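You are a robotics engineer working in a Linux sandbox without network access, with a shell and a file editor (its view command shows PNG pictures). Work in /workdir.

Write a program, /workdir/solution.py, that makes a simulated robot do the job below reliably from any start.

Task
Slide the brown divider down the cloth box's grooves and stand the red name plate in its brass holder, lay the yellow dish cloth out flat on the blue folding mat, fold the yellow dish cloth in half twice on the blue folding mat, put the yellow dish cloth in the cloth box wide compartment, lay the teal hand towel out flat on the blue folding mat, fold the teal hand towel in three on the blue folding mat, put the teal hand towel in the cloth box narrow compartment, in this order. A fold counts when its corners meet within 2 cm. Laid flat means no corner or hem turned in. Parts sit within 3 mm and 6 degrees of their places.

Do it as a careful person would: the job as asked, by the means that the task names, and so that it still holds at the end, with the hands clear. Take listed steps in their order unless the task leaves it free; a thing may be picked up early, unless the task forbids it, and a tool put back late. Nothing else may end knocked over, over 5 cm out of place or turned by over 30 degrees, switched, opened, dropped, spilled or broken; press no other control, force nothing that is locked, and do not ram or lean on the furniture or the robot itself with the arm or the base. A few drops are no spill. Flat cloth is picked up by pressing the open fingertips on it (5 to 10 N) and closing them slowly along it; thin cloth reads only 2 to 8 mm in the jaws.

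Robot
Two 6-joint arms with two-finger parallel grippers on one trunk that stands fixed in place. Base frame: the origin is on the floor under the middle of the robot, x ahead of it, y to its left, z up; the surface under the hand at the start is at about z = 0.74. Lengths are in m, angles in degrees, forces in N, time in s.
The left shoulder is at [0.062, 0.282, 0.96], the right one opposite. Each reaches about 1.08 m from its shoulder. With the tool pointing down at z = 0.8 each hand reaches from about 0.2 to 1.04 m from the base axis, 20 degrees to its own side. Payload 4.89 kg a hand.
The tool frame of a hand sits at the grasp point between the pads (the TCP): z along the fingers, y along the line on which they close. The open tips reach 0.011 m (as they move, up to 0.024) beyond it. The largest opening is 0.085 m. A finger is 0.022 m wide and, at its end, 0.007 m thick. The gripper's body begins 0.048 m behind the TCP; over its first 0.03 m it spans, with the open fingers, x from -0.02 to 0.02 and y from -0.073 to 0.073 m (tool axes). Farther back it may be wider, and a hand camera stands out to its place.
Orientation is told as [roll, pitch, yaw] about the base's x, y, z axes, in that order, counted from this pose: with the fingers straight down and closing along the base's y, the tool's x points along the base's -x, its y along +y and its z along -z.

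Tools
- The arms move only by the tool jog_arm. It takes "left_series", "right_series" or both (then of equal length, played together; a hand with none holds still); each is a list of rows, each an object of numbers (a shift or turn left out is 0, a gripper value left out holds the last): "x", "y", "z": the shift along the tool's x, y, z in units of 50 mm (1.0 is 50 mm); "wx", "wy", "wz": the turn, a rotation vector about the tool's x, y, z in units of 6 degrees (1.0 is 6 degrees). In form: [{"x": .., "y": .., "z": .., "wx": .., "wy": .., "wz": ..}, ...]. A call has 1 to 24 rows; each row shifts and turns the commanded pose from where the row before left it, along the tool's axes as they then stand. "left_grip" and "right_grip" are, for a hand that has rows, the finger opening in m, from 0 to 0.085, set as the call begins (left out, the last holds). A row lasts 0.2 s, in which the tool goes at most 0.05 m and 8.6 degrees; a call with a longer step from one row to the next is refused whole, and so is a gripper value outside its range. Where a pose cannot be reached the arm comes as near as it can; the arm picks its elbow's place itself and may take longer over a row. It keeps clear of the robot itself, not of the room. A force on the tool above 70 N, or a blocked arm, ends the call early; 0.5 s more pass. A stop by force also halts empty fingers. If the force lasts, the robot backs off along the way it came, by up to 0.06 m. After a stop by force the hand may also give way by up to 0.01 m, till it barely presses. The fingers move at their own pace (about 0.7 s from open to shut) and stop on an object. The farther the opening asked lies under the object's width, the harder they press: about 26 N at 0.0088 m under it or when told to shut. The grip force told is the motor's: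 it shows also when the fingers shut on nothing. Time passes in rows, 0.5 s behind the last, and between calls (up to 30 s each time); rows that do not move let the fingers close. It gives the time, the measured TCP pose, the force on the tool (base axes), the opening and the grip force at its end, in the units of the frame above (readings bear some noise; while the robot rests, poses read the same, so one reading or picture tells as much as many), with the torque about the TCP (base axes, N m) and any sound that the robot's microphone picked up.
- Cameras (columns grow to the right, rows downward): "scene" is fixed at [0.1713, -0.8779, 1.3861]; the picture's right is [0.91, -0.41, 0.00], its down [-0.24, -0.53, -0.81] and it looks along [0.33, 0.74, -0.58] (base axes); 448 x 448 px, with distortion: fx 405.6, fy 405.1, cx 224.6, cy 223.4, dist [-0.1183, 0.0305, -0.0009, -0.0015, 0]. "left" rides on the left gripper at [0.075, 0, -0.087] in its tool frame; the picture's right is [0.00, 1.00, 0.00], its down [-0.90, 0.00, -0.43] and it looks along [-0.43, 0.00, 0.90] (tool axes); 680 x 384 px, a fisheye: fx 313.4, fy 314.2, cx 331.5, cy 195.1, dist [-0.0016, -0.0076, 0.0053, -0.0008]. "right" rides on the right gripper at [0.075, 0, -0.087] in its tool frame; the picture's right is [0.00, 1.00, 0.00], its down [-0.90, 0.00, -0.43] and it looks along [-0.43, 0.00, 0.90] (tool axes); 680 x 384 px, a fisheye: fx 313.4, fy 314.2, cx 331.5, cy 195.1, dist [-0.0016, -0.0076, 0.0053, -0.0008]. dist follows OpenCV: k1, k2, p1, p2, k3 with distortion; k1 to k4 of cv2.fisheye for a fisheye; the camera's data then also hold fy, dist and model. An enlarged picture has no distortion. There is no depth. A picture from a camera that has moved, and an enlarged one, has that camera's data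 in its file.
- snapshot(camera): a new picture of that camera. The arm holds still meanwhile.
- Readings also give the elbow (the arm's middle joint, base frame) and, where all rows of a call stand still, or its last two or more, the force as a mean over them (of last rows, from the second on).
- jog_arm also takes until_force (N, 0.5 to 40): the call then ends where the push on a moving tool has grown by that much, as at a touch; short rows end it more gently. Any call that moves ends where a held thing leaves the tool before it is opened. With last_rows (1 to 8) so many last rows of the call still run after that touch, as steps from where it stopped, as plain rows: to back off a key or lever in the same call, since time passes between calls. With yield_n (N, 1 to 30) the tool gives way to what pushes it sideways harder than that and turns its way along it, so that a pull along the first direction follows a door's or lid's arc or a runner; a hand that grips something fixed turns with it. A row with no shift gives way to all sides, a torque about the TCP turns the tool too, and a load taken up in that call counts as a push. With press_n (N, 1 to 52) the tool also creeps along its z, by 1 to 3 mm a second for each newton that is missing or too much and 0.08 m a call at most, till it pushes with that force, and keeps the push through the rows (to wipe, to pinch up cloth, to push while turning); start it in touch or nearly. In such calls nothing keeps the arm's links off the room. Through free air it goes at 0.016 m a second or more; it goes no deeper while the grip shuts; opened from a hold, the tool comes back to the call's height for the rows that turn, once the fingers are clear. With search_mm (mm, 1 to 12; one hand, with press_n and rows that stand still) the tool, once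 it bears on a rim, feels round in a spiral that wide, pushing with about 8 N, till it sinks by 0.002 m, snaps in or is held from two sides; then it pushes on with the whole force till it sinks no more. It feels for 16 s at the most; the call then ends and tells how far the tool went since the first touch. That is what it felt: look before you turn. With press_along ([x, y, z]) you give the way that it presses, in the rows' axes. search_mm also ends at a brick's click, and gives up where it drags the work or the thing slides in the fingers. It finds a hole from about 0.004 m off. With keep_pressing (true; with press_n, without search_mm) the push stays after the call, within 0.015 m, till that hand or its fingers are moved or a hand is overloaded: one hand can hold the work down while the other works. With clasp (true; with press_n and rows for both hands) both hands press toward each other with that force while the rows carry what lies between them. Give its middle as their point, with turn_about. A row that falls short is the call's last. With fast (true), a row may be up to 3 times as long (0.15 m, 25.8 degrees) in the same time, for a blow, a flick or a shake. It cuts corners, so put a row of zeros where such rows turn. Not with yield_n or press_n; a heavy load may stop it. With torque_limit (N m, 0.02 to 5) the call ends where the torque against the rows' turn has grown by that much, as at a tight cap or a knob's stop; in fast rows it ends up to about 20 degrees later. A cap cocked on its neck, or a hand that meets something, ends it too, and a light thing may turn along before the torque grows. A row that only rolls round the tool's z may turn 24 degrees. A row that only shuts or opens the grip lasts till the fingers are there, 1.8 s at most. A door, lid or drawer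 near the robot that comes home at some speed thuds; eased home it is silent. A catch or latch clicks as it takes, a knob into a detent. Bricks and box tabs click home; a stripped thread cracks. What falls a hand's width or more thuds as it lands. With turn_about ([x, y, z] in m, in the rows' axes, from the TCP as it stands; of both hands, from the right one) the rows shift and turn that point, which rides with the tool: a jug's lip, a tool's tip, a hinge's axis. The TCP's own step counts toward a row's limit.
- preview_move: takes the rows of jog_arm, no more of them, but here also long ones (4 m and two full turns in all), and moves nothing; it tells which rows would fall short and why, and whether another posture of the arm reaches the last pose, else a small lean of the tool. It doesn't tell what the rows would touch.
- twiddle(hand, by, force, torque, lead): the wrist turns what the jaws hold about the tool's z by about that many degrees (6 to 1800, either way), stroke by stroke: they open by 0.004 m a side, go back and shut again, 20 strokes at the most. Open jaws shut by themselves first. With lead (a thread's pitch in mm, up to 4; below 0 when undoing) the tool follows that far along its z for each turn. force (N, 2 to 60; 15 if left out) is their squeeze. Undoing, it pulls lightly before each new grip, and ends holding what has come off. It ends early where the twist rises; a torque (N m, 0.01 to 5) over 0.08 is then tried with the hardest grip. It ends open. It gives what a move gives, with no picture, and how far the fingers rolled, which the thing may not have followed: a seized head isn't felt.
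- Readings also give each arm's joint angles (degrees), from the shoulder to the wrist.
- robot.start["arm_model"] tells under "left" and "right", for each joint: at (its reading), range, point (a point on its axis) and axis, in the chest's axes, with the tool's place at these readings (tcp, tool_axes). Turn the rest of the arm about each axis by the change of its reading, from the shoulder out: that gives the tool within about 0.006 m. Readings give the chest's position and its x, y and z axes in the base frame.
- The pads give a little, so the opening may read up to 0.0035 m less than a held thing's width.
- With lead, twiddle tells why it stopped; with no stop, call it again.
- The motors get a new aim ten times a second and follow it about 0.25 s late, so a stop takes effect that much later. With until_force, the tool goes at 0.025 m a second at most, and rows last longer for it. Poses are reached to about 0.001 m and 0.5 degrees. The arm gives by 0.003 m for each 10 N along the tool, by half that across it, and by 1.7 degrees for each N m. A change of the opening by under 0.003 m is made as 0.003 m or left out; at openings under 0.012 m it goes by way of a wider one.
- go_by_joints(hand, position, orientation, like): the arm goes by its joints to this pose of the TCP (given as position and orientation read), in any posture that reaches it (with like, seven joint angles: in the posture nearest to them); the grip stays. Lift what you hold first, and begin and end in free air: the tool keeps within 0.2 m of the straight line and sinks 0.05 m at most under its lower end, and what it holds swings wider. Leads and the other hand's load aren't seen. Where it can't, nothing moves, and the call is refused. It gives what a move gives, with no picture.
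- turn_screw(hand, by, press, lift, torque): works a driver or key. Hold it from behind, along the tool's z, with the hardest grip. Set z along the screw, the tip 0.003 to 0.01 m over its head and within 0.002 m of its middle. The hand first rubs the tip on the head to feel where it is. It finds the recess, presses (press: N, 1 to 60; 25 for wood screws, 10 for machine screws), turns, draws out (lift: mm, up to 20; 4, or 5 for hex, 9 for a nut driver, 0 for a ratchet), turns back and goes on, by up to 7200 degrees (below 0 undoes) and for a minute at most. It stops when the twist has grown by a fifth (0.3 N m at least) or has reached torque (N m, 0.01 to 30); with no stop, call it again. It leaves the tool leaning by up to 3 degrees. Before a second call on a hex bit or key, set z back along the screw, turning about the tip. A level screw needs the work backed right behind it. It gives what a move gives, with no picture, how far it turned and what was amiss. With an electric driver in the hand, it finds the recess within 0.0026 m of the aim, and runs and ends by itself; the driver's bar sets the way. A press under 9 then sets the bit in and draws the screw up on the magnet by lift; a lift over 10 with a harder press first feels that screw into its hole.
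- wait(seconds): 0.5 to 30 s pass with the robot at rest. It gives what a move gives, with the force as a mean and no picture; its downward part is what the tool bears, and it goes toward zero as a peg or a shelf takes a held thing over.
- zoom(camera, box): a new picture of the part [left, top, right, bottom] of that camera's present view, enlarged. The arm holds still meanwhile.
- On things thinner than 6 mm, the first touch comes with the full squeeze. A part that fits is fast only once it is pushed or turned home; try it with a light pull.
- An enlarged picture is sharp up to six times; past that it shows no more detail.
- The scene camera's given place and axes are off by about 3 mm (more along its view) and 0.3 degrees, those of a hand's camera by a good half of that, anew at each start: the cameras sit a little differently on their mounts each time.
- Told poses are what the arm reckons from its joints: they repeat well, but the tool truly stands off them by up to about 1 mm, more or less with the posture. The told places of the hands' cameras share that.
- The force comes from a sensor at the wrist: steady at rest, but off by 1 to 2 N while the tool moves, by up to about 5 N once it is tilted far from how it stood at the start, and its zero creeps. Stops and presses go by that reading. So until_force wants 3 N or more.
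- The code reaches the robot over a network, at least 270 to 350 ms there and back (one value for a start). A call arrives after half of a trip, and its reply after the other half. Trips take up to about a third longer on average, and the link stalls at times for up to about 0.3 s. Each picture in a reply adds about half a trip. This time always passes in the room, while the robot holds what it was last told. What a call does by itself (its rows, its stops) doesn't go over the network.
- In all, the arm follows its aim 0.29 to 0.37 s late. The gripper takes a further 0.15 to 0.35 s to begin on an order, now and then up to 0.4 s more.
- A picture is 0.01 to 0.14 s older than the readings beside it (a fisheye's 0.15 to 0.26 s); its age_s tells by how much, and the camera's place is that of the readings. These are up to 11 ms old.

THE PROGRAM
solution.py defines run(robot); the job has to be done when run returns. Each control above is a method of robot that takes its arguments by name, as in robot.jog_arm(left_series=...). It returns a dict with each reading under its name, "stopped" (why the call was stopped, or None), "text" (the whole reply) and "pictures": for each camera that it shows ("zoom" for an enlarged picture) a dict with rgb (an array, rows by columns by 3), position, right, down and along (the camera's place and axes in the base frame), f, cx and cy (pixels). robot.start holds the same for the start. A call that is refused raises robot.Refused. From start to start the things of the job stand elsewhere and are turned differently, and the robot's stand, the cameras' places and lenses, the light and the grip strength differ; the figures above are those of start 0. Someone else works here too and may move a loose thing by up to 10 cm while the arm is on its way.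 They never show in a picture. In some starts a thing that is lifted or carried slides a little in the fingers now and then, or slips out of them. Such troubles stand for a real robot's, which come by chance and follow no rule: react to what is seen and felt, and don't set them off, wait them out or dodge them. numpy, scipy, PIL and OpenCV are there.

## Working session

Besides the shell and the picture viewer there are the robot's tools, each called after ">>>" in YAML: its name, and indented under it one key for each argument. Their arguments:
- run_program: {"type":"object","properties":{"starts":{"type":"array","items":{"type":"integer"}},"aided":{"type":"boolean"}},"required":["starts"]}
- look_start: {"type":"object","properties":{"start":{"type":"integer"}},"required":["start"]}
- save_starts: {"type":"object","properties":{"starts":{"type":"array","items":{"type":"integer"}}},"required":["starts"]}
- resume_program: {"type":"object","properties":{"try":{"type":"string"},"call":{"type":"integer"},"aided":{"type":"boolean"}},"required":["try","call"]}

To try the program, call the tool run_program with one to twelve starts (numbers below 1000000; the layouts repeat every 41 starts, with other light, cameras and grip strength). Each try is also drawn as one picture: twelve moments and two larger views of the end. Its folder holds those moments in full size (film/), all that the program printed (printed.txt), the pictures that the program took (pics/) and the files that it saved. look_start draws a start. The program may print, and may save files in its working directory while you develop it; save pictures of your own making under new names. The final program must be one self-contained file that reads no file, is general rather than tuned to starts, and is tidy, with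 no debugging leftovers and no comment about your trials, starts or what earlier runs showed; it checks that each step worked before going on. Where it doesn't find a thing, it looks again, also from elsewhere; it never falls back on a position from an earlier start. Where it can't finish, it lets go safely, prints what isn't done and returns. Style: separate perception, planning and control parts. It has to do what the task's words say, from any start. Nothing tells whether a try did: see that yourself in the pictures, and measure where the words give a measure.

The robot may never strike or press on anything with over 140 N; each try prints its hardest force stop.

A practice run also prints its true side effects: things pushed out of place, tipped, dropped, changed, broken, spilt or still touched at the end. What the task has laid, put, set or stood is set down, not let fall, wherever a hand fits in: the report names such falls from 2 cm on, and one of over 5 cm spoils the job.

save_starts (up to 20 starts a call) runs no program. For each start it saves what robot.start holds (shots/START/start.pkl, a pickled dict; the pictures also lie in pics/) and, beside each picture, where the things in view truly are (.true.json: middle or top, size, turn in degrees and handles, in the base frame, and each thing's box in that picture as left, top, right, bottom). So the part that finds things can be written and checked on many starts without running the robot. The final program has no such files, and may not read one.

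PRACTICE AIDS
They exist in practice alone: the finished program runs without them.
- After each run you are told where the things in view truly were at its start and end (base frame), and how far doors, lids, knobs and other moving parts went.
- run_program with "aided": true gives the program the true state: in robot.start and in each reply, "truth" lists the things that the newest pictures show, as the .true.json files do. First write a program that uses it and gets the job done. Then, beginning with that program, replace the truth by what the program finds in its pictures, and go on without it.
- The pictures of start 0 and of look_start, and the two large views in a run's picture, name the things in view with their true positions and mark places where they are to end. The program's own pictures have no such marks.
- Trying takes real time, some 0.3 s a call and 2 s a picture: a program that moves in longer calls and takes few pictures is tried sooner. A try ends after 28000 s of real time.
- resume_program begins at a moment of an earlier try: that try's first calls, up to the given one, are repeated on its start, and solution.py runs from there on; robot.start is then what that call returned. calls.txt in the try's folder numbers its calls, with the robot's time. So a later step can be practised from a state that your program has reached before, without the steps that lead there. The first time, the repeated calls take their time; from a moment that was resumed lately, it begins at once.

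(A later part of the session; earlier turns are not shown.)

```bash
cd /workdir && cat src/40_bench.py src/42_job_cloth.py src/20_plan_arm.py
```

```text
# =============================================================================
# The job
# =============================================================================


class Bench:
    """What is known of the work place, and looking for things on it."""

    def __init__(self, rig):
        self.rig = rig
        self.mat = self.box = None
        self.fitted = []

    def search(self, name, likely, spot, height=0.52, back=0.02):
        """Look from one place after another till `spot` finds the thing in a hand's picture."""
        for hand, pose in lookouts(likely, self.rig.obstacles, height, back):
            self.rig.travel({hand: pose})
            found = spot(self.rig.snapshot(hand))
            if found is not None:
                return found
        raise StepFailed(f"the {name} is not to be seen")

    def survey(self):
        """Find the mat and tune both hand cameras by its colour and its edges."""
        rig = self.rig
        self.mat = self.search("blue folding mat", (0.5, 0.0), spot_mat, height=0.56)
        rig.parking = {hand: parking_pose(hand, self.mat) for hand in HANDS}
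        rig.obstacles = room_obstacles(self.mat)
        pictures = {hand: [] for hand in HANDS}
        for poses in calibration_poses(self.mat):
            rig.travel(poses)
            for hand in HANDS:
                pictures[hand].append(rig.snapshot(hand))
        for hand in HANDS:
            rig.cast[hand] = colour_cast(pictures[hand][1], self.mat)
            balanced = [Picture(picture.data, rig.cast[hand]) for picture in pictures[hand]]
            rig.mount[hand], self.mat = mounting_error(balanced, self.mat)

    def find_box(self):
        rig = self.rig

        def measure(picture):
            rough = spot_box(picture, self.mat)
            if rough is None:
                return None
            rig.travel({FITTING_HAND: overhead_viewpoint(FITTING_HAND, at_height(rough.centre, TABLE_Z), 0.5, rig.obstacles)})
            return measure_box(rig.close_up(FITTING_HAND, at_height(rough.corners(0.03), BOX_RIM_Z)), rough)

        beside_mat = self.mat.world([0.0, -(MAT_SIZE[1] + BOX_SIZE[1]) / 2])
        self.box = self.search("cloth box", beside_mat if self.box is None else self.box.centre, measure)
        rig.obstacles = room_obstacles(self.mat) + box_obstacles(self.box, self.fitted)
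        return self.box

    def close_ups(self, hand, points, spread):
        """Enlarged pictures, from three sides, of what lies within the points."""
        pictures = []
        for view in stereo_viewpoints(hand, points[:, :2], points[:, 2].mean(), self.rig.obstacles, spread):
            self.rig.travel({hand: view})
            pictures.append(self.rig.close_up(hand, points))
        return pictures

    def find_part(self, part, likely):
        """Where a part stands or lies."""
        def measure(picture):
            rough = spot_part(part, picture, self.mat)
            if rough is None:
                return None
            region = Rect.around(rough).corners(0.035)
            hand = FITTING_HAND if self.mat.local(rough)[:, 1].mean() < 0.12 else OTHER[FITTING_HAND]
            points = np.vstack([at_height(region, TABLE_Z), at_height(region, TABLE_Z + 0.06)])
            return measure_part(part, self.close_ups(hand, points, 0.45), part.seat(self.box))

        return set_upright(self.search(part.name, likely, measure, height=0.42, back=0.2))

    def find_cloth(self, cloth, likely):
        """How a cloth lies; measured anew if it reaches beyond the place where it was spotted."""
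        def measure(picture):
            outline = spot_cloth(cloth, picture, self.mat)
            for _ in range(0 if outline is None else 3):
                region = Rect((outline.min(axis=0) + outline.max(axis=0)) / 2, np.ptp(outline, axis=0) + 0.04, 0.0)
                z = BOX_FLOOR_Z if self.box.overhang(region.centre) < 0.0 else MAT_Z
                pictures = self.close_ups(nearer_hand(region.centre), at_height(region.corners(), z + 0.005), 0.2)
                shape = measure_cloth(cloth, pictures, region.corners(0.03), z)
                if shape is None or region.overhang(shape.seen).max() < -0.005:
                    return shape
                outline = shape.seen
            return None

        return self.search(cloth.name, likely, measure)

class ClothJob:
    """Lays one cloth flat, folds it and stows it, looking at it after every move."""

    def __init__(self, bench, cloth):
        self.bench, self.rig, self.mat, self.cloth = bench, bench.rig, bench.mat, cloth
        self.hands = ClothHands(bench.rig)
        self.site = replace(bench.mat, centre=bench.mat.world([0.0, -0.018]))
        self.shape = None

    def look(self, likely=None):
        self.shape = self.bench.find_cloth(self.cloth, self.site.centre if likely is None else likely)

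    def handle(self, pinches, tracks, speed=0.15):
        """Pinch and follow the tracks. Tells the hands that hold the cloth at the end; none if it got away."""
        path = assign_hands(tracks, self.rig.parking, self.rig.obstacles)
        if path is None or not self.hands.pinch(*path[:2]):
            return []
        if not self.hands.carry(path[2:], speed):
            self.hands.put_down(self.mat)
            return []
        return list(path[0])

    def stroke(self, action, tracks):
        """Drag or iron along one or two tracks, at once if the hands have room."""
        path = assign_hands(tracks, self.rig.parking, self.rig.obstacles)
        if path:
            action(*path)
        elif len(tracks) > 1:
            for track in tracks:
                self.stroke(action, [track])

    def spread(self, pinches, tracks):
        """Hang the cloth between both hands and lay it down turned over, so that the pinched hem ends on top."""
        hands = self.hands
        if not self.handle([], tracks, 0.2):
            return False
        line = pinches[0].point - pinches[1].point
        way = np.sign(line[1]) * np.copysign(1.0, -left_of(line) @ sum(pinch.across for pinch in pinches))
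        if hands.stretch(1.41 * self.cloth.side):
            laying = laying_path(self.cloth, {hand: self.rig.pose(hand) for hand in HANDS}, self.site, way)
            if hands.carry(laying[:1]) and hands.carry(laying[1:], 0.17):
                hands.turn_out(HANDS, way * self.site.axes[0])
                return True
        hands.put_down(self.mat)
        return False

    def lift_and_lay(self, tried, one_handed):
        """Lift the cloth by the most promising pinches not yet tried, and lay it down again."""
        for pinches in lifting_options(self.cloth, self.shape, one_handed):
            if any(len(old) == len(pinches) and all(min(distance(p.point, q.point) for q in old) < 0.015 for p in pinches)
                   for old in tried):
                continue
            track, way = dragging_track(self.cloth, pinches[0], self.site)
            tracks = [track] if len(pinches) == 1 else hanging_tracks(self.cloth, pinches, self.site)
            if not assign_hands(tracks, self.rig.parking, self.rig.obstacles):
                continue
            if len(pinches) == 2:
                return [] if self.spread(pinches, tracks) else tried + [pinches]
            holders = self.handle(pinches, tracks, 0.2)
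            if holders:
                self.hands.turn_out(holders, way)
            return [] if holders else tried + [pinches]
        raise StepFailed(f"the {self.cloth.name} offers no edge to take it by")

    def lies_flat(self):
        return (self.shape.area > 0.96 * self.cloth.side ** 2 and not smoothing_tracks(self.cloth, self.shape)
                and self.mat.overhang(self.shape.outline).max() < 0.0)

    def smooth(self):
        tracks = smoothing_tracks(self.cloth, self.shape)
        if self.shape.area > 0.88 * self.cloth.side ** 2 and 0 < len(tracks) <= 9:
            note("smooth%d" % len(tracks))
            REC['last']['pinches'] += [(t[0].tip[:2], direction(t[0].yaw)) for t in tracks]; _dump()
            for track in tracks:
                self.stroke(self.hands.iron, [track])
            self.look()

    def flatten(self):
        tried, areas = [], [0.0, 0.0]
        for _ in range(5):
            if self.lies_flat():
                return
            areas.append(self.shape.area / self.cloth.side ** 2)
            stuck = areas[-1] < 0.55 and max(areas[-2:]) < areas[-3] + 0.03
            if stuck:
                areas = [0.0, 0.0]
            tried = self.lift_and_lay(tried, stuck)
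            self.look()
            self.smooth()
        if not self.lies_flat():
            raise StepFailed(f"the {self.cloth.name} does not lie flat")

# =============================================================================
# Planning: reach, clearance and viewpoints
# =============================================================================

ARM_BASE = {"left": np.array([0.06, 0.42, 0.96]), "right": np.array([0.06, -0.42, 0.96])}
UPPER_ARM, FOREARM = 0.425, 0.392
WRIST_ACROSS, WRIST_AHEAD, WRIST_TO_TCP = 0.127, 0.100, 0.242
WRIST_RANGE, MOST_FIRST_LEAN = 168.0, 19.0
HAND_CLEARANCE, ROOM_CLEARANCE = 0.022, 0.003


def arm_plane(hand, pose):
    """The bearing of the arm's plane, and the distance and height of the forearm's end in it."""
    fingers = pose.axes[:, 2]
    wrist = pose.tip - (TIP_REACH + WRIST_TO_TCP) * fingers - ARM_BASE[hand]
    span = max(np.hypot(wrist[0], wrist[1]), 1.01 * WRIST_ACROSS)
    azimuth = bearing(wrist) + SIDE[hand] * np.degrees(np.arcsin(WRIST_ACROSS / span))
    ahead = unit([-fingers[2], fingers[:2] @ direction(azimuth)])
    return azimuth, np.array([np.sqrt(span ** 2 - WRIST_ACROSS ** 2), wrist[2]]) - WRIST_AHEAD * ahead


def spare_reach(hand, pose):
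    """How much farther the arm could stretch at this pose."""
    return UPPER_ARM + FOREARM - np.linalg.norm(arm_plane(hand, pose)[1])


def sideways(pose, way):
    """The part of a level vector along which the hand can lean with both fingertips staying level."""
    return direction(pose.yaw) * np.clip(2.0 * direction(pose.yaw) @ way, -1.0, 1.0)


def within_reach(hand, pose, spare=0.015, level=False):
    """The pose, leaning toward the shoulder as far as the arm needs."""
    home = unit((ARM_BASE[hand] - pose.tip)[:2])
    home = sideways(pose, home) if level else home
    for _ in range(50):
        if spare_reach(hand, pose) >= spare:
            break
        pose = replace(pose, lean=pose.lean + home)
    return pose


@dataclass
class Obstacle:
    footprint: Rect
    top: float


def hand_spheres(hand, pose):
    """Centres and radii of spheres that cover the fingers, gripper, camera, wrist and forearm."""
    half = pose.opening / 2
    parts = [(0, 0, z, 0.041) for z in (-0.095, -0.135, -0.175, -0.22, -0.262)] + [(0.081, 0, -0.1, 0.03)]
    for side in (1, -1):
        parts += [(0, side * (half + 0.002), 0.015, 0.009), (0, side * (half + 0.004), -0.004, 0.012),
                  (0, side * (half + 0.02), -0.027, 0.016), (0, side * (0.046 + 0.2 * half), -0.061, 0.019)]
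    parts = np.array(parts)
    azimuth, end = arm_plane(hand, pose)
    length = np.linalg.norm(end)
    along = (length ** 2 + UPPER_ARM ** 2 - FOREARM ** 2) / (2 * length)
    elbow = along * unit(end) + np.sqrt(max(UPPER_ARM ** 2 - along ** 2, 0.0)) * left_of(unit(end))
    elbow, end = (ARM_BASE[hand] + at_height(point[0] * direction(azimuth), point[1]) for point in (elbow, end))
    bend = end + at_height(WRIST_ACROSS * direction(azimuth - 90.0 * SIDE[hand]), 0.0)
    wrist = pose.tcp - WRIST_TO_TCP * pose.axes[:, 2]
    links = np.vstack([(wrist + bend) / 2, np.linspace(1.15 * bend - 0.15 * end, end, 3), np.linspace(end, elbow, 6)[1:]])
    return (np.vstack([pose.tcp + parts[:, :3] @ pose.axes.T, links]),
            np.r_[parts[:, 3], np.full(len(links) - 1, 0.043), 0.06])


def hand_gap(poses):
    """The free space between the two hands."""
    if len(poses) < 2:
        return np.inf
    (first, first_radii), (second, second_radii) = (hand_spheres(h, p) for h, p in poses.items())
    return np.min(np.linalg.norm(first[:, None] - second, axis=2) - first_radii[:, None] - second_radii)


def room_gap(hand, pose, obstacles):
    """The free space between a hand and the nearest obstacle."""
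    centres, radii = hand_spheres(hand, pose)
    gap = np.inf
    for obstacle in obstacles:
        outside = np.column_stack([np.abs(obstacle.footprint.local(centres)) - obstacle.footprint.size / 2,
                                   centres[:, 2] - obstacle.top])
        gap = min(gap, np.min(np.linalg.norm(outside.clip(0), axis=1) - radii))
    return gap


def ways_to_follow(hand, track, obstacles):
    """The track as the hand can follow it: with the camera on either side, where that is possible."""
    track = [within_reach(hand, pose, spare=0.008, level=k < 2) for k, pose in enumerate(track)]
    azimuths = [arm_plane(hand, pose)[0] for pose in track]
    if any(spare_reach(hand, pose) < 0.0 for pose in track):
        return []
    ways = [[replace(pose, yaw=pose.yaw + turn) for pose in track] for turn in np.arange(-540.0, 541.0, 180.0)]
    return [way for way in ways
            if all(abs(pose.yaw - azimuth) < WRIST_RANGE for pose, azimuth in zip(way, azimuths))
            and all(room_gap(hand, pose, obstacles) >= ROOM_CLEARANCE for pose in way)]


def assign_hands(tracks, parking, obstacles):
    """Give each of one or two tracks of poses a hand, the wrists leaning apart as far as they must.

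    Returns the waypoints, each {hand: Pose} in the tracks' order; or None if the hands have no room.
    """
    apart = [unit((first.tip - last.tip)[:2]) for first, last in zip(tracks[0], tracks[-1])]
    options = []
    for hands in (HANDS, HANDS[::-1]):
        if any(SIDE[hands[0]] * way[1] < -0.35 for way in apart):
            continue
        for lean in (0.0, 6.0, 12.0, 18.0) if len(tracks) == 2 else (0.0,):
            ways = [ways_to_follow(hand, [replace(p, lean=p.lean + lean * sideways(p, sign * a))
                                          for p, a in zip(track, apart)], obstacles)
                    for hand, track, sign in zip(hands, tracks, (1, -1))]
            for choice in product(*ways):
                path = [dict(zip(hands, poses)) for poses in zip(*choice)]
                gap = min(hand_gap({**parking, **poses}) for poses in path)
                tilts = [[distance(p.lean, q.lean) for p, q in zip(way, track)] for way, track in zip(choice, tracks)]
                turn = sum(abs(way[0].yaw) for way in choice)
                if gap >= HAND_CLEARANCE and max(tilt[0] for tilt in tilts) <= MOST_FIRST_LEAN:
                    options.append((sum(3 * tilt[0] + max(tilt) for tilt in tilts) - 100 * min(gap, 0.06) - gap + turn / 200, path))
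            if options and options[-1][0] < 4 * lean:
                break
    return min(options, key=lambda option: option[0])[1] if options else None


def route(starts, goals, clear, obstacles):
    """Waypoints from starts to goals, the fingertips above `clear` and the hands apart on the way."""
    def raised(poses, aside=(0.0, 0.0)):
        poses = {hand: pose.at(max(pose.tip[2], clear)) for hand, pose in poses.items()}
        for hand, way in zip(HANDS, aside):
            if way:
                poses[hand] = replace(poses[hand].shifted((0.0, SIDE[hand] * way)), lean=np.zeros(2))
        return {hand: within_reach(hand, pose, spare=0.004) for hand, pose in poses.items()}

    def margin(poses):
        return min(hand_gap(poses) - HAND_CLEARANCE, *(room_gap(h, p, obstacles) - 0.01 for h, p in poses.items()))

    enough = min(0.005, margin(raised(starts)) - 0.003, margin(raised(goals)) - 0.003)
    options = []
    for aside in ((0.0, 0.0), (0.04, 0.04), (0.0, 0.12), (0.09, 0.09), (0.0, 0.24), (0.15, 0.15), (-0.06, 0.1)):
        stages = [raised(starts), raised(starts, aside), raised(goals, aside), raised(goals)]
        least = min(margin({hand: first[hand].toward(second[hand], share) for hand in HANDS})
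                    for first, second, count in zip(stages, stages[1:], (3, 12, 3))
                    for share in np.linspace(0, 1, count))
        options.append((least, stages + [goals]))
        if least >= enough:
            break
    return max(options, key=lambda option: option[0])[1]


def viewpoint(eye, target, yaw=0.0):
    """The pose that puts the camera at `eye`, the target's row amid those clear of the fingers."""
    ahead = direction(yaw)
    sight = np.degrees(np.arctan2((target - eye)[:2] @ ahead, eye[2] - target[2]))
    pose = Pose(np.zeros(3), yaw, ahead * (CAMERA_TILT - 14.5 - sight))
    return replace(pose, tip=eye + pose.axes @ ([0.0, 0.0, TIP_REACH] - CAMERA_MOUNT))


def reachable_eye(hand, eye, target, obstacles):
    """The camera's place, drawn back toward the shoulder as far as the arm and the room ask."""
    back = at_height(unit((ARM_BASE[hand] - eye)[:2]), 0.0)
    for _ in range(60):
        pose = viewpoint(eye, target)
        if spare_reach(hand, pose) >= 0.015 and room_gap(hand, replace(pose, opening=WIDE_OPEN), obstacles) > 0.0:
            break
        eye = eye + 0.01 * back
    return eye


def overhead_viewpoint(hand, target, height, obstacles, back=0.02):
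    return viewpoint(reachable_eye(hand, target + [-back, 0.0, height], target, obstacles), target)


def stereo_viewpoints(hand, region, z, obstacles, spread):
    """Three camera places over a region, not in one line, as near to overhead as the arm reaches."""
    target = at_height((region.min(axis=0) + region.max(axis=0)) / 2, z)
    height = float(np.clip(1.32 * np.ptp(region[:, 0]), 0.27, 0.54))
    eye = reachable_eye(hand, target + [0.0, 0.0, height], target, obstacles)
    offsets = spread * height * np.array([[0, 0, 0], [-0.3, SIDE[hand], 0], [-1, 0.1 * SIDE[hand], 0]])
    return [viewpoint(reachable_eye(hand, eye + offset, target, obstacles), target) for offset in offsets]


def nearer_hand(xy):
    return "left" if xy[1] > 0.0 else "right"


def lookouts(likely, obstacles, height, back):
    """Hands and poses from which to search the table, beginning with the likely place."""
    for xy in (likely, (0.62, 0.1), (0.62, -0.2), (0.62, -0.45), (0.85, -0.3), (0.85, 0.02), (0.6, 0.3), (0.48, 0.02)):
        yield nearer_hand(xy), overhead_viewpoint(nearer_hand(xy), at_height(xy, TABLE_Z), height, obstacles, back)


def calibration_poses(mat):
    """Both hands over the mat's sides, their cameras facing three ways in turn."""
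    return [{hand: Pose(at_height(mat.world([-0.06, 0.17 * SIDE[hand]]), TABLE_Z + 0.21), yaw) for hand in HANDS}
            for yaw in (-90.0, 0.0, 90.0)]


def room_obstacles(mat):
    """The wall behind the table and the cupboard to its left."""
    return [Obstacle(Rect(mat.world(centre), np.array(size), 0.0), 2.0)
            for centre, size in (((0.6, 0.0), (0.4, 3.0)), ((0.3, 0.835), (0.8, 0.6)))]


def box_obstacles(box, parts):
    """The walls of the box and the parts that sit in it."""
    walls = [Rect(box.world(way * (box.size - BOX_WALL) / 2), np.where(way, BOX_WALL, box.size), box.yaw)
             for way in np.array([[1, 0], [-1, 0], [0, 1], [0, -1]])]
    return ([Obstacle(wall, BOX_RIM_Z) for wall in walls]
            + [Obstacle(Rect(part.seat(box).centre[:2], part.size[:2], box.yaw), BOX_FLOOR_Z + part.height) for part in parts])


def parking_pose(hand, mat):
    return Pose(at_height(mat.world([-0.2, 0.3 * SIDE[hand]]), TABLE_Z + 0.26), 0.0)
```

```bash
cd /workdir && cat src/16_cloth.py src/41_job_parts.py && sed -n 1,70p src/13_parts.py
```

```text
# =============================================================================
# Perception: cloth
# =============================================================================

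@dataclass(frozen=True)
class Cloth:
    name: str
    side: float
    sure_colour: object
    edge_colour: object


DISH_CLOTH = Cloth("yellow dish cloth", 0.284, is_yellow, is_yellowish)
HAND_TOWEL = Cloth("teal hand towel", 0.245, is_teal, is_tealish)


def cloth_mask(cloth, raster, image):
    """Where the cloth is in a top view; or None."""
    colours = chroma(image)
    sure = cv2.morphologyEx(np.uint8(cloth.sure_colour(*colours)), cv2.MORPH_CLOSE, raster.disc(0.003))
    core = raster.blob(sure, 0.008, 0.002)
    if core is None:
        return None
    near = cv2.dilate(np.uint8(core), raster.disc(0.014)) > 0
    return raster.blob(core | (near & cloth.edge_colour(*colours)), 0.0015, 0.002)


def weave(image, mask):
    """The cloth's fine pattern at even contrast, zero off the cloth."""
    inside = np.float32(cv2.erode(np.uint8(mask), np.ones((5, 5), np.uint8)))

    def smooth(values, sigma):
        return cv2.GaussianBlur(values * inside, (0, 0), sigma) / (cv2.GaussianBlur(inside, (0, 0), sigma) + 1e-4)

    shade = np.log(image.sum(axis=2) + 10.0)
    detail = smooth(shade, 0.9) - smooth(shade, 3.0)
    return inside * detail / np.sqrt(smooth(detail ** 2, 3.0) + 1e-7)


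def height_map(raster, pictures, images, masks, z):
    """The cloth's height over the plane z at each cell of the first view, by a plane sweep."""
    weaves = [weave(image, mask) for image, mask in zip(images, masks)]
    heights = np.arange(-0.006, 0.062, 0.001)
    eye = pictures[0].position
    agreement = []
    for height in heights:
        total, squares = weaves[0].copy(), weaves[0] ** 2
        for picture, pattern in zip(pictures[1:], weaves[1:]):
            other = picture.position
            shrink, grow = 1 - height / (eye[2] - z), 1 / (1 - height / (other[2] - z))
            corner = other[:2] + (eye[:2] + (raster.origin - eye[:2]) * shrink - other[:2]) * grow
            row, column = (corner - raster.origin) / raster.step
            warp = np.array([[shrink * grow, 0, column], [0, shrink * grow, row]])
            moved = cv2.warpAffine(pattern, warp, raster.shape[::-1], flags=cv2.INTER_CUBIC | cv2.WARP_INVERSE_MAP)
            total += moved
            squares += moved ** 2
        agreement.append(cv2.GaussianBlur(total ** 2 - squares, (0, 0), 0.003 / raster.step))
    best = cv2.medianBlur(np.uint8(np.argmax(agreement, axis=0)), 7)
    return np.where(masks[0], heights[best], 0.0)


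@dataclass
class Vertex:
    """A point where the cloth's outline turns outward."""
    index: int                # along the outline
    point: np.ndarray
    legs: tuple               # the outline's directions from it, ahead and back
    angle: float
    blunt: float              # how far the tip is rounded off
    height: float             # of the cloth just behind it
    bend: float               # how far its legs are from straight

    @property
    def inward(self):
        return unit(self.legs[0] + self.legs[1])

    @property
    def cornerness(self):
        """How much this looks like one of the cloth's own corners, lying free."""
        square = ramp(abs(self.angle - 90.0), 22.0, 8.0) * ramp(self.blunt, 0.004, 0.002)
        return square * (0.35 + 0.65 * ramp(self.height, 0.016, 0.007))


class ClothShape:
    """A cloth as it lies: outline, heights and the vertices of the outline."""

    def __init__(self, raster, mask, heights, eye, z):
        self.raster, self.mask, self.heights = raster, mask, heights
        self.seen = raster.outline(mask)
        ahead = np.roll(self.seen, -4, axis=0) - np.roll(self.seen, 4, axis=0)
        self.inward = left_of(ahead.T).T / np.linalg.norm(ahead, axis=1, keepdims=True).clip(1e-9)
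        rim = raster.read(heights, self.seen + 0.005 * self.inward)
        self.rim = ndimage.median_filter(rim, 11, mode="wrap")
        parallax = 1 - ndimage.gaussian_filter1d(self.rim.clip(0), 4, mode="wrap") / (eye[2] - z)
        self.outline = eye[:2] + (self.seen - eye[:2]) * parallax[:, None]
        self.area = cv2.contourArea(np.float32(self.outline))
        self.centre = raster.xy[mask].mean(axis=0)
        self.bounds = Rect.around(self.outline)
        self.turn = self._turning(10)
        peaks = (self.turn == ndimage.maximum_filter1d(self.turn, 25, mode="wrap")) & (self.turn > 28.0)
        self.vertices = [self._vertex(index) for index in np.flatnonzero(peaks)]

    def _turning(self, span):
        """Degrees by which the outline turns at each point, outward vertices positive."""
        before = self.seen - np.roll(self.seen, span, axis=0)
        after = np.roll(self.seen, -span, axis=0) - self.seen
        return np.degrees(np.arctan2(np.sum(left_of(before.T).T * after, axis=1), np.sum(before * after, axis=1)))

    def _vertex(self, index):
        legs, bend = [], 0.0
        for way in (1, -1):
            points = self.seen.take(index + way * np.arange(4, 24), axis=0, mode="wrap")
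            middle = points.mean(axis=0)
            along = unit(points[10:].mean(axis=0) - points[:10].mean(axis=0))
            bend = max(bend, np.abs((points - middle) @ left_of(along)).max())
            legs.append((middle, along))
        (_, ahead), (_, back) = legs
        apex = crossing(*legs)
        behind = self.mask & (np.linalg.norm(self.raster.xy - self.seen[index], axis=-1) < 0.03)
        return Vertex(index, self.outline[index], (ahead, back), abs(wrap(bearing(back) - bearing(ahead))),
                      float(np.linalg.norm(self.seen - apex, axis=1).min()),
                      float(np.percentile(self.heights[behind], 70)), bend)

    def edge_end(self, vertex, way):
        """Steps from a vertex to where the outline next kinks, in or out."""
        turn = self.turn.take(vertex.index + way * np.arange(len(self.seen) // 2), mode="wrap")
        kinks = np.flatnonzero((turn[15:] > 28.0) | (turn[15:] < -22.0)) + 15
        if not len(kinks):
            return len(turn)
        return int(kinks[0] + np.argmax(np.sign(turn[kinks[0]]) * turn[kinks[0]:kinks[0] + 14]))


class Sheet:
    """The four straight sides that best fit an outline. Side k runs from corner k to corner k + 1."""

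    def __init__(self, outline):
        self.outline = outline
        bounds = Rect.around(outline)
        self.corners = bounds.corners()
        for _ in range(2):
            lines = [self._line(side, 0.4 * bounds.size.min()) for side in range(4)]
            self.corners = np.array([crossing(lines[k - 1], lines[k]) for k in range(4)])
        self.centre = self.corners.mean(axis=0)
        self.lengths = np.linalg.norm(np.roll(self.corners, -1, axis=0) - self.corners, axis=1)

    def ends(self, side):
        return self.corners[side % 4], self.corners[(side + 1) % 4]

    def inward(self, side):
        start, end = self.ends(side)
        return left_of(unit(end - start))

    def side_facing(self, way):
        return min(range(4), key=lambda side: self.inward(side) @ way)

    def _line(self, side, band):
        start, end = self.ends(side)
        share = (self.outline - start) @ (end - start) / max(distance(start, end) ** 2, 1e-9)
        points = self.outline[(np.abs(share - 0.5) < 0.42) & ((self.outline - start) @ self.inward(side) < band)]
        if len(points) < 5:
            return start, end - start
        line = cv2.fitLine(np.float32(1000 * points), cv2.DIST_HUBER, 0, 0.01, 0.001).ravel()
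        return line[2:] / 1000.0, line[:2]

    def full_square(self, side):
        """The corners of the square of that size which holds the outline and runs along most of it."""
        def misfit(square):
            outside = square.overhang(self.outline[::4])
            return np.mean(np.log1p((outside / 0.0015) ** 2) + outside.clip(0) / 0.001)

        squares = [Rect(self.corners[k] + side / 2 * np.sign((self.centre - self.corners[k]) @ axes.T) @ axes,
                        np.array([side, side]), bearing(axes[0]))
                   for k in range(4) for axes in (np.array([self.inward(j), left_of(self.inward(j))]) for j in (k - 1, k))]
        best = min(squares, key=misfit)
        x, y, yaw = minimize(lambda p: misfit(Rect(best.centre + p[:2] / 200, best.size, best.yaw + p[2])), np.zeros(3),
                             method="Powell").x
        return Rect(best.centre + np.array([x, y]) / 200, best.size, best.yaw + yaw).corners()

    def missing(self, points):
        """How far each point lies outside the cloth."""
        border = np.float32(self.outline)
        return np.array([-cv2.pointPolygonTest(border, tuple(map(float, point)), True) for point in points])

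    @property
    def corner_dents(self):
        return self.missing(self.corners)

    @property
    def side_dents(self):
        return np.array([self.missing(np.linspace(*self.ends(side), 31)[3:-3]).max() for side in range(4)])


def measure_cloth(cloth, pictures, region, z):
    """The ClothShape in a region seen from several places; or None if the views do not agree on it."""
    coarse = Raster(region, 0.002)
    found = cloth_mask(cloth, coarse, coarse.view(pictures[0], z))
    if found is None:
        return None
    raster = Raster(coarse.xy[found], 0.0007, margin=0.025)
    images = [raster.view(picture, z) for picture in pictures]
    masks = [cloth_mask(cloth, raster, image) for image in images]
    if any(mask is None or np.mean(mask[masks[0]]) < 0.8 for mask in masks):
        return None
    return ClothShape(raster, masks[0], height_map(raster, pictures, images, masks, z), pictures[0].position, z)


def spot_cloth(cloth, picture, mat):
    """The rough outline of a cloth anywhere on the table; or None."""
    raster = Raster(table_top(mat).corners(0.01), 0.002)
    mask = cloth_mask(cloth, raster, raster.view(picture, MAT_Z + 0.005))
    return None if mask is None else raster.outline(mask, 0.005)

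class PartJob:
    """Takes a part from wherever it stands or has fallen and fits it into the box."""

    def __init__(self, bench, part):
        self.bench, self.rig, self.part = bench, bench.rig, part
        self.likely = bench.mat.world([0.6 * MAT_SIZE[0], -0.1])

    def fit(self):
        bench, rig, part = self.bench, self.rig, self.part
        for _ in range(9):
            seat = part.seat(bench.find_box())
            place = bench.find_part(part, self.likely)
            self.likely = place.centre[:2]
            started = part.offset(place, seat) < 0.006 and part.corners(place)[:, 2].max() < BOX_FLOOR_Z + part.height + 0.02
            if started and press_home(rig, pressing_poses(part, seat)) < 0.002:
                bench.fitted.append(part)
                return
            legs = plan_fitting(part, place, seat, bench.mat, rig.obstacles)
            if legs:
                self.bring_to_seat(legs)
            else:
                self.lay_on_mat(place)
        raise StepFailed(f"the {part.name} does not sit in its place")

    def carry(self, hand, goal):
        """Lift the held part and bring it over the goal. Tells whether it is still held."""
        lifted, over = carrying_frames(self.part, hand.held_frame(), goal, self.rig.obstacles)
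        arrived = hand.carry(lifted, speed=0.1) and hand.carry(over)
        self.likely = hand.held_frame().centre[:2]
        return arrived

    def fetch(self, leg):
        """Pick the part up and carry it over the leg's goal. Tells the hand; or None."""
        hand = PartHand(self.rig, leg.grasp)
        if hand.take(leg.start) and self.carry(hand, leg.goal):
            return hand
        self.give_up(hand)
        return None

    def give_up(self, hand):
        """Let go; what is still held is first lowered till it rests on something."""
        if hand.holding():
            self.rig.touch_down(hand.hand, self.rig.pose(hand.hand).at(TABLE_Z), 4.0)
        hand.let_go()

    def lay_on_mat(self, place):
        """Move a part that cannot go straight to its seat to where it is easy to take."""
        leg = plan_leg(self.part, place, lying_on(self.bench.mat), HANDS, self.rig.obstacles)
        if leg is None:
            raise StepFailed(f"the {self.part.name} lies where no hand can take it")
        hand = self.fetch(leg)
        if hand:
            hand.set_down(leg.goal)
            hand.let_go()

    def change_hands(self, giver, leg):
        """The other hand takes the part and carries it over the leg's goal. Tells that hand; or None."""
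        rig, taker = self.rig, PartHand(self.rig, leg.grasp)
        if not taker.take(leg.start, **{giver.hand: rig.pose(giver.hand)}):
            giver, taker = taker, giver
        giver.let_go()
        rig.travel({taker.hand: rig.pose(taker.hand)})
        if taker.hand == leg.grasp.hand and self.carry(taker, leg.goal):
            return taker
        self.give_up(taker)
        return None

    def bring_to_seat(self, legs):
        bench, part = self.bench, self.part
        hand = self.fetch(legs[0])
        if hand and len(legs) > 1:
            hand = self.change_hands(hand, legs[1])
        if hand is None:
            return
        seat = legs[-1].goal
        for _ in range(2):
            if box_stayed(self.rig.snapshot(hand.hand), bench.box):
                break
            seat = max(part.alike(part.seat(bench.find_box())), key=lambda frame: np.trace(frame.axes.T @ seat.axes))
            self.carry(hand, seat)
        if hand.holding() and hand.insert(seat):
            hand.let_go()
            return
        if hand.holding():
            self.carry(hand, Frame(lying_on(bench.mat).centre, seat.axes))
        self.give_up(hand)


# =============================================================================
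# Perception: the box and its parts
# =============================================================================

BOX_SIZE, BOX_WALL, BOX_RIM_Z = np.array([0.312, 0.296]), 0.006, TABLE_Z + 0.036
PART_THICKNESS = 0.006
HALF_TURNS = ((0, 0, 0), (0, 0, 180), (180, 0, 0), (0, 180, 0))


@dataclass(frozen=True)
class Part:
    """A board that is to stand on edge in the box. Its axes run through it, along it and up it."""
    name: str
    length: float
    height: float
    colour: object
    seat_offset: float        # ahead of the middle of the box
    lettering: float = 0.0    # above the middle of both faces

    @property
    def size(self):
        return np.array([PART_THICKNESS, self.length, self.height])

    def corners(self, frame):
        return frame.world(np.array(list(product((-0.5, 0.5), repeat=3))) * self.size)

    def alike(self, frame):
        """The frames in which the part looks just as in this one."""
        return [frame.moved(turn=turn) for turn in HALF_TURNS[:2 if self.lettering else 4]]

    def seat(self, box):
        return Frame(at_height(box.world([self.seat_offset, 0.0]), BOX_FLOOR_Z + self.height / 2),
                     rotation([0.0, 0.0, box.yaw]))

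    def offset(self, frame, other):
        """How far the part's corners are apart between two frames, seen from above."""
        return min(np.linalg.norm((self.corners(alike) - self.corners(other))[:, :2], axis=1).max()
                   for alike in self.alike(frame))


DIVIDER = Part("brown divider", 0.282, 0.045, is_brown, -0.0335)
NAME_PLATE = Part("red name plate", 0.06, 0.07, is_red, 0.1635, lettering=0.018)


def compartment(box, wide):
    """The floor of the box on one side of the divider."""
    sign = 1.0 if wide else -1.0
    ends = DIVIDER.seat_offset + sign * PART_THICKNESS / 2, sign * (BOX_SIZE[0] / 2 - BOX_WALL)
    return Rect(box.world([np.mean(ends), 0.0]), np.array([np.ptp(ends), BOX_SIZE[1] - 2 * BOX_WALL]), box.yaw)


def spot_box(picture, mat):
    """The box's rim, roughly; or None."""
    table = table_top(mat)
    raster = Raster(table.corners(), 0.003)
    colours = chroma(raster.view(picture, BOX_RIM_Z))
    coloured = is_wood(*colours) | is_yellow(*colours) | is_tealish(*colours)
    coloured &= mat.overhang(raster.xy) > -0.1
    coloured = ndimage.binary_fill_holes(cv2.morphologyEx(np.uint8(coloured), cv2.MORPH_CLOSE, raster.disc(0.006)))
    wood = raster.blob(is_wood(*colours) & (colours[1] > -0.42), 0.006, 0.004)
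    if wood is None:
        return None
    middle = Rect.around(raster.xy[wood]).centre
    blob = raster.blob(coloured & (np.linalg.norm(raster.xy - middle, axis=-1) < 0.3), 0.09, 0.6 * BOX_SIZE.prod())
    return None if blob is None else replace(Rect.around(raster.xy[blob]), size=BOX_SIZE)


def measure_box(picture, rough):
    return fit_top(picture, rough, BOX_RIM_Z, (0.024, 0.012, 0.006), is_wood)
```

```bash
cd /workdir && for f in b.sh build.sh common.py hook.py stowby.py flipfn.py drape2.py t27.py t30.py cl.py show.sh; do echo "### $f"; cat dev/$f; done; ls dev runs
```

```text
### b.sh
#!/bin/bash
cd /workdir; dev/build.sh dev/hook.py dev/rec.py dev/common.py "$@"
### build.sh
#!/bin/bash
# usage: build.sh [dev tails...]  -> solution.py ; also dev/lib.py
cd /workdir
cat src/*.py > dev/lib.py
if [ $# -eq 0 ]; then cp dev/lib.py solution.py; else cat dev/lib.py dev/log.py "$@" > solution.py; fi
python3 -m py_compile solution.py && echo built; date
### common.py
def note(t):
    REC['last']['note']+=t+' ';print('NOTE',t);_dump()
def lab(robot,mx,my,cloth,fitted=()):
    rig=Rig(robot);b=Bench(rig)
    b.mat=Rect(np.array([mx,my]),MAT_SIZE,0.0)
    b.box=Rect(b.mat.world([0.0075,-0.35]),BOX_SIZE,0.0)
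    rig.obstacles=room_obstacles(b.mat)+box_obstacles(b.box,[DIVIDER,NAME_PLATE]);b.fitted=[DIVIDER,NAME_PLATE]
    rig.parking={h:parking_pose(h,b.mat) for h in HANDS}
    for h in HANDS: rig.cast[h]=colour_cast(rig.snapshot(h),b.mat)
    return ClothJob(b,cloth)
def tipshot(rig,h,r=0.045):
    t=rig.pose(h).tip
    keep(rig.close_up(h,t+r*np.array([[1,1,0],[1,-1,0],[-1,1,0],[-1,-1,0],[0,0,1]])).data)
def spread(J,tag=''):
    c=np.array(truth(J.rig,J.cloth.name)['own_corners'])*1000
    s=Sheet(J.shape.outline)
    _b.print(tag,np.int32((c-c.mean(0)).round()).tolist(),'max %.0f'%max(distance(a,b) for a in c for b in c),'len',np.int32((s.lengths*1000).round()).tolist())
WATCH=[None]
_c3=Rig._call
def _c4(self,control,**a):
    r=_c3(self,control,**a)
    t=WATCH[0] and control=='jog_arm' and truth(self,WATCH[0])
    if t: print('   C',' '.join('%d,%d,%d'%(round(c[0]*1000),round(c[1]*1000),round(c[2]*1000-742)) for c in t['own_corners']))
    return r
Rig._call=_c4
### hook.py

import pickle, time, traceback
def truth(rig,name):
    for t in rig.readings.get('truth',[]) or []:
        if t['name'].startswith(name): return t
def tc(rig,name):
    t=truth(rig,name)
    return t and (t['own_corners'],t['lies_open'],t['top_z'])
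def guarded(f):
    def run(robot):
        try: f(robot)
        except Exception:
            print(traceback.format_exc());_b.print(traceback.format_exc()[-90:])
    return run
NCALL=[0]
_oc=Rig._call
def _lc(self,control,**a):
    t=time.time();r=_oc(self,control,**a);NCALL[0]+=1
    if control=='jog_arm':
        hs=[h for h in HANDS if h+'_series' in a]
        print('  #%d jog %d rows real %.1f clock %.1f'%(NCALL[0],len(a[hs[0]+'_series']),time.time()-t,r['clock']),{k:v for k,v in a.items() if 'series' not in k},*[(h[0],self.pose(h).tip.round(4).tolist(),round(float(self.pose(h).yaw),1),self.pose(h).lean.round(1).tolist(),r[h+'_ft_force'],r[h+'_opening'],r[h+'_grasp_force'],round(float(r[h+'_ft_torque'][0]),3)) for h in hs],('TOUCH '+r['stopped'][11:32] if 'as much as' in (r['stopped'] or '') else (r['stopped'] or '')[:200]),[l[:260] for l in r['text'].split('\n') if not l.startswith(('left_','right_','chest','clock','left joints','right joints')) and not (r['stopped'] and r['stopped'][:25] in l)] or '')
    return r
Rig._call=_lc

def side(rig,point,half=0.07):
    if 'scene' not in rig.lens: rig.lens['scene']=rig._call('snapshot',camera='scene')['pictures']['scene']
    d=rig.lens['scene']
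    A=np.array([d['right'],d['down'],d['along']]);s=A@(np.array(point)-d['position'])
    u=s[:2]/s[2];r2=u@u;u=u*(1+d['dist'][0]*r2+d['dist'][1]*r2*r2)
    c=np.array([d['cx'],d['cy']])+d['f']*u;w=max(20,d['f']*half/s[2])
    box=[int(np.clip(v,0,448)) for v in (*(c-w),*(c+w))]
    try: keep(rig._call('zoom',camera='scene',box=box)['pictures']['zoom'])
    except Exception as e: print('side',e)
def keep(d):
    im=np.asarray(d['rgb']).astype(np.float32);im=np.clip(im*(215/np.percentile(im,99)),0,255).astype(np.uint8)
    cv2.imwrite('shot%03d.jpg'%NCALL[0],im[:,:,::-1])
### stowby.py
def stow_by(sheet, side, pinch, compartment, lift=0.06):
    inward=sheet.inward(side)
    turn = wrap(compartment.yaw + 90.0 - bearing(inward))
    arm=pinch.point-sheet.centre
    def at(centre,share): return centre+np.linalg.norm(arm)*direction(bearing(arm)+share*turn)
    wall = compartment.size[1] / 2
    lined_up = compartment.world([0.0, max(compartment.local(sheet.centre)[1], wall + 0.11)])
    track = pinch.poses
    for share in np.linspace(0.0, 1.0, 5):
        track.append(pinch.held(at(sheet.centre+share*(lined_up-sheet.centre),share), 0.02 + 0.02 * share, share * turn))
    places = ((wall + 0.08, lift), (wall + 0.02, lift), (0.0, 0.035), (-0.03, 0.02), (-0.025, 0.012))
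    return [pinch], [track + [pinch.held(at(compartment.world([0.0, y]),1.0), z, turn) for y, z in places]], -compartment.axes[1]
### flipfn.py
def flip1(sheet, side, open_way, inset, extra, lean):
    along=-left_of(sheet.inward(side))
    offset=np.sign(along@open_way)*(sheet.lengths[side]/2-inset)
    pinch = edge_pinch(sheet, side, offset, 2)
    goal = edge_pinch(sheet, side + 2, -offset, 2, EDGE_BITE + extra).point
    return [pinch], [arc_track(pinch, goal, 0.075, 0.018, lean)], pinch.across
def turn_out2(H,hands,way,z):
    rig=H.rig
    rig.hold(hands, grip={hand: rig.opening(hand) + RELEASE_OPENING for hand in hands})
    poses=[replace(p,lean=p.lean-(p.lean@way)*way) for p in map(rig.pose,hands)]
    tracks = [scoop_track(pose, pose.tip[:2] + RELEASE_OPENING / 2 * way, way, 0.02, z) for pose in poses]
    tracks=[[t[0].shifted(z=0.006)]+t for t in tracks]
    rig.move(*(dict(zip(hands, poses)) for poses in zip(*tracks)), speed=0.04)
    H.bear_down(hands, SMOOTHING_FORCE)
def sp(J,tag):
    c=np.array(truth(J.rig,J.cloth.name)['own_corners'])*1000
    _b.print(tag,np.int32((c-[*c.mean(0)[:2],742]).round()).tolist(),'max %.0f'%max(distance(a,b) for a in c for b in c))
def drag(H,starts,ends,force=3.0):
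    rig=H.rig
    if rig.travel({h:p.shifted(z=0.004) for h,p in starts.items()}, clear=TABLE_Z + 0.06, grip=0.0):
        H.bear_down(starts, force)
        rig.move({h:p.at(rig.pose(h).tip[2]) for h,p in ends.items()},speed=0.02,press_n=force)

def flip2(sheet, side, extra, lean, rise=0.11):
    offsets = (sheet.lengths[side] / 2 - 0.018) * np.array([-1.0, 1.0])
    pinches = [edge_pinch(sheet, side, offset, 1, CORNER_BITE) for offset in offsets]
    goals = [edge_pinch(sheet, side + 2, -offset, 1, CORNER_BITE + extra).point for offset in offsets]
    return pinches, [arc_track(pinch, goal, rise, 0.013, lean) for pinch, goal in zip(pinches, goals)], pinches[0].across
def spread(J,tag=''):
    c=np.array(truth(J.rig,J.cloth.name)['own_corners'])*1000
    s=Sheet(J.shape.outline)
    z0=c[:,2].min()-1
    near=[min(distance(a,b) for b in c if b is not a and distance(a,b)>0) for a in c]
    _b.print(tag,np.int32((c-[*c.mean(0)[:2],z0]).round()).tolist(),'max %.0f'%max(distance(a,b) for a in c for b in c),'pair %.0f'%max(near),'len',np.int32((s.lengths*1000).round()).tolist())
def flipn(sheet, side, open_way, insets, extra, lean):
    r=[flip1(sheet,side,open_way,i,extra,lean) for i in insets]
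    return [x[0][0] for x in r],[x[1][0] for x in r],r[0][2]
_bd=ClothHands.bear_down
def _bd2(self,hands,force):
    t0={h:np.array(self.rig.readings[h+'_ft_torque']) for h in hands}
    _bd(self,hands,force)
    for h in hands:
        p=self.rig.pose(h);print('TORQUE',h,force,self.rig.force(h),'about x',round(float(np.array(self.rig.readings[h+'_ft_torque'])@p.axes[:,0]),3),'before',round(float(t0[h]@p.axes[:,0]),3),'open',p.opening)
ClothHands.bear_down=_bd2
### drape2.py
def ease(H,hands):
    rig=H.rig
    rig.move({h:rig.pose(h).shifted(z=0.0003*max(rig.force(h)[2],0)+0.0003) for h in hands})
def halving2(sheet, side, open_way, goal, nose_inset=0.004, open_inset=0.008, opening=PINCH_OPENING):
    near, far = np.array(sheet.ends(side)), np.array(sheet.ends(side + 2))[::-1]
    start, end = (near + far)/2
    along = unit(end - start)
    insets=(nose_inset,open_inset) if along@open_way>0 else (open_inset,nose_inset)
    pinches=[Pinch(point, left_of(along), opening, 2) for point in (start + insets[0] * along, end - insets[1] * along)]
    length = (sheet.lengths[side - 1] + sheet.lengths[(side + 1) % 4]) / 4
    middle = (pinches[0].point + pinches[1].point) / 2
    turn = wrap(goal.yaw - bearing(pinches[0].across), period=90.0)
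    way = direction(bearing(pinches[0].across) + turn)
    tracks = []
    for pinch, sign in zip(pinches, (1, -1)):
        base = goal.centre + sign * distance(pinch.point, middle) * left_of(way)
        tracks.append(pinch.poses + [pinch.held(pinch.point, length + 0.015)]
                      + [pinch.held(base + x * way, z, turn, lean * way) for x, z, lean in landing_profile(length, opening / 2)])
    return pinches, tracks, way

def fold2_drape(J,side_way,open_way,push=0.018,shots=True,**k):
    H=J.hands;rig=J.rig
    sheet=Sheet(J.shape.outline)
    p,t,w=halving2(sheet,sheet.side_facing(side_way),open_way,J.site,open_inset=0.002,**k)
    path=assign_hands(t,rig.parking,rig.obstacles)
    oh=max(path[0],key=lambda h:path[0][h].tip[:2]@open_way)
    ow=unit((path[0][oh].tip-path[0][OTHER[oh]].tip)[:2])
    first=dict(path[0]);first[oh]=first[oh].shifted(0.006*ow)
    rig.travel({h:q.shifted(z=0.005) for h,q in first.items()},grip=p[0].opening)
    H.bear_down(first,5.0)
    rig.shift([oh],-push*ow,speed=0.02,press_n=5.0)
    rig.move({oh:rig.pose(oh).shifted(z=0.008)},{oh:path[0][oh].at(rig.pose(oh).tip[2]+0.005)},speed=0.04)
    H.bear_down(first,PINCH_FORCE)
    if shots: tipshot(rig,oh,0.05)
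    H.gather(path[0],path[1],SHARES,PINCH_FORCE)
    rig.hold(first,grip=0.0);_b.print('open',[rig.opening(h) for h in first])
    if shots: tipshot(rig,oh,0.05)
    H.carry(path[2:3],0.15)
    if shots: side(rig,(rig.pose('left').tip+rig.pose('right').tip)/2-[0,0,0.06],0.12)
    H.carry(path[3:],0.15);_b.print('open',[rig.opening(h) for h in first])
    H.release(list(first),(p[0].opening/2+0.006)*w)
    return w
SHARES=(1.0,)
### t27.py
def tug(J,w,w1,dist,z):
    sheet=Sheet(J.shape.outline)
    p=sheet.centre+0.0*w+0.04*w1
    J.stroke(lambda a,b:drag(J.hands,a,b),[stroke_track(p,p+dist*w,z+0.005)])
@guarded
def run(robot):
    J=lab(robot,0.52,-0.08,DISH_CLOTH);H=J.hands;rig=J.rig;H.second_try=False;WATCH[0]='yellow'
    J.look();w1=np.array([0,1.0])
    sheet=Sheet(J.shape.outline);note('fold2')
    p,t,w=flip1(sheet,sheet.side_facing([1,0]),w1,0.068,0.0,35.0)
    hs=J.handle(p,t,0.1);_b.print('open',[rig.opening(h) for h in hs])
    turn_out2(H,hs,w,MAT_Z+0.007)
    J.look();spread(J,'quarter');side(rig,at_height(J.shape.centre,0.75),0.1)
    tug(J,w,w1,0.008,MAT_Z)
    J.look();spread(J,'tugged')
    sheet=Sheet(J.shape.outline);note('stow')
    s=sheet.side_facing(-w);comp=compartment(J.bench.box,True)
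    p,t,w=stow_by(sheet,s,edge_pinch(sheet,s,0.0,4,0.022),comp)
    hs=J.handle(p,t,0.1);_b.print('open',[rig.opening(h) for h in hs]);hs and rig.hold(hs,grip=0.035)
    J.look(comp.centre);spread(J,'after')
    tug(J,-w,np.array([1.0,0]),0.01,BOX_FLOOR_Z)
    J.look(comp.centre);spread(J,'tugged');side(rig,at_height(J.shape.centre,0.75),0.12)
### t30.py
def cs(rig):
    return ' '.join('%d,%d,%d'%(round(c[0]*1000),round(c[1]*1000),round(c[2]*1000-742)) for c in truth(rig,'yellow')['own_corners'])
@guarded
def run(robot):
    J=lab(robot,0.52,-0.08,DISH_CLOTH);H=J.hands;rig=J.rig;H.second_try=False;WATCH[0]='yellow'
    h='left'
    for x,force,shares in ((0.60,30.0,(0.5,1.0)),(0.43,15.0,(0.5,1.0)),(0.515,7.0,np.linspace(0,1,9)[1:])):
        p=Pinch(np.array([x,-0.04]),np.array([1.0,0]),0.048,2)
        o,s=[{h:replace(q,yaw=-90.0)} for q in p.poses]
        rig.travel({h:o[h].shifted(z=0.005)},grip=0.048)
        H.bear_down(o,force);H.bear_down(o,force)
        a=cs(rig);z=rig.pose(h).tip[2]
        H.gather(o,s,shares,force)
        rig.hold(o,grip=0.0)
        _b.print(force,'z %.1f'%(z*1000-742),'open',rig.opening(h),a,'>',cs(rig))
        rig.shift(o,z=0.05,speed=0.1);_b.print('  lifted',rig.opening(h),cs(rig))
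        side(rig,rig.pose(h).tip-[0,0,0.02],0.1)
        rig.move({h:s[h].shifted(z=0.003)},speed=0.1)
        H.bear_down(o,7.0);H.gather(s,o,(0.5,1.0),7.0)
    for name,xy in (('two',(0.515,-0.1)),('mat',(0.515,0.04))):
        q=Pose(at_height(xy,MAT_Z+0.008),0.0)
        rig.travel({h:q},grip=0.0);H.bear_down([h],20.0)
        for _ in range(2):
            rig.shift([h],(0,0.008),speed=0.01,press_n=20.0);_b.print(name,rig.force(h),round(rig.pose(h).tip[1],4),cs(rig))
### cl.py
import sys,re
# corner log: python3 dev/cl.py log first last
a,b=int(sys.argv[2]),int(sys.argv[3]);n=0;last=''
for l in open(sys.argv[1]):
    m=re.match(r'\s+#(\d+) jog (\d+) rows real \S+ clock (\S+) (\{.*?\}) (.*)',l)
    if m:
        n=int(m[1]);s='#%d'%n+('P' if 'press' in m[4] else '')
        for h in re.findall(r"\('[lr]'.*?\], [-0-9.e]+, [-0-9.e]+, [-0-9.e]+\)",m[5]):
            h=eval(h)
            if h[1][2]<0.9: s+=' %s %.0f %.0f %.1f F%.0f o%.1f'%(h[0],h[1][0]*1000,h[1][1]*1000,h[1][2]*1000-742,h[4][2],h[5]*1000)
    elif a<=n<=b:
        if l.startswith('   C'):
            if l!=last and ' o' in s: print(s,'|',l[5:].strip())
            last=l
        elif not l.startswith('LOOK'): print(l.rstrip()[:150])
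### show.sh
#!/bin/bash
# montage of the newest resume run: looks + zooms not belonging to looks
cd /workdir; d=$(ls -d runs/* | sort | tail -1); date; echo $d
grep -E "LOOK|TRIAL|NOTE|Error|FAILED" $d/log.txt | cut -c1-220
python3 - $d ${1:-6} ${2:-300} ${3:-0.18} <<'P'
import sys,glob,json;sys.path.insert(0,'dev')
from looks import *
d=sys.argv[1];px=int(sys.argv[3])
ims=[draw(f,px,float(sys.argv[4])) for f in sorted(glob.glob(d+'/look*.pkl'))]
for f in sorted(glob.glob(d+'/shot*.jpg')):
    im=cv2.resize(cv2.imread(f),(px,px),interpolation=cv2.INTER_AREA);cv2.putText(im,f.split('shot')[1][:-4],(3,12),0,0.45,(0,255,0),1);ims.append(im)
mont(ims,int(sys.argv[2]),'/tmp/m.png')
P
dev:
_keys.py
b.sh
base.py
big.py
build.sh
cam.py
cl.py
common.py
corners.py
drape2.py
e1.py
e2.py
e3.py
e4.py
ed.py
flipfn.py
hook.py
jl.py
keys.py
lab.py
lib.py
log.py
looks.py
looks2.py
miss.py
mont.py
op.py
pinches.py
pleats.py
r0.py
r1.py
r2.py
r3.py
r4.py
rec.py
rect.py
see.sh
show.sh
shuts.py
src_v1
src_v2
stack.py
stowby.py
t10.py
t11.py
t12.py
t13.py
t14.py
t15.py
t16.py
t17.py
t18.py
t19.py
t2.py
t20.py
t21.py
t22.py
t23.py
t24.py
t25.py
t26.py
t27.py
t28.py
t29.py
t3.py
t30.py
t4.py
t5.py
t6.py
t7.py
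t8.py
t9.py
t_flat.py
tab.py

runs:
002_start1
005_start0
006_start0
007_start0
007_start1
007_start2
007_start3
008_start1
008_start11
008_start14
008_start32
008_start4
008_start6
009_start0
009_start2
009_start4
010_start2
011_start2
012_start2
013_start2
014_start2
015_start2
016_start2
017_start2
018_start2
019_start2
020_start0
020_start1
020_start11
020_start13
020_start14
020_start17
020_start2
020_start3
020_start32
020_start4
020_start5
020_start6
021_start0
021_start1
021_start11
021_start13
021_start14
021_start17
021_start2
021_start3
021_start32
021_start4
021_start5
021_start6
022_start17
023_start17
024_start17
025_start17
026_start17
027_start17
028_start17
029_start17
030_start0
030_start1
030_start10
030_start12
030_start15
030_start16
030_start2
030_start3
030_start5
030_start7
030_start8
030_start9
031_start0
031_start1
031_start10
031_start12
031_start15
031_start16
031_start2
031_start3
031_start5
031_start7
031_start8
031_start9
032_start18
032_start2
032_start22
032_start5
033_start17
033_start19
033_start20
033_start21
033_start23
033_start24
033_start25
033_start26
033_start27
033_start28
033_start29
033_start34
034_start19
034_start20
034_start21
034_start23
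034_start24
034_start25
034_start26
034_start34
035_start17
035_start18
035_start19
035_start20
035_start21
035_start27
035_start29
035_start34
036_start7
037_start7
038_start7
039_start7
040_start7
041_start7
042_start7
043_start7
044_start7
045_start7
046_start7
047_start7
048_start7
049_start7
050_start7
051_start7
052_start7
053_start7
054_start7
055_start7
```

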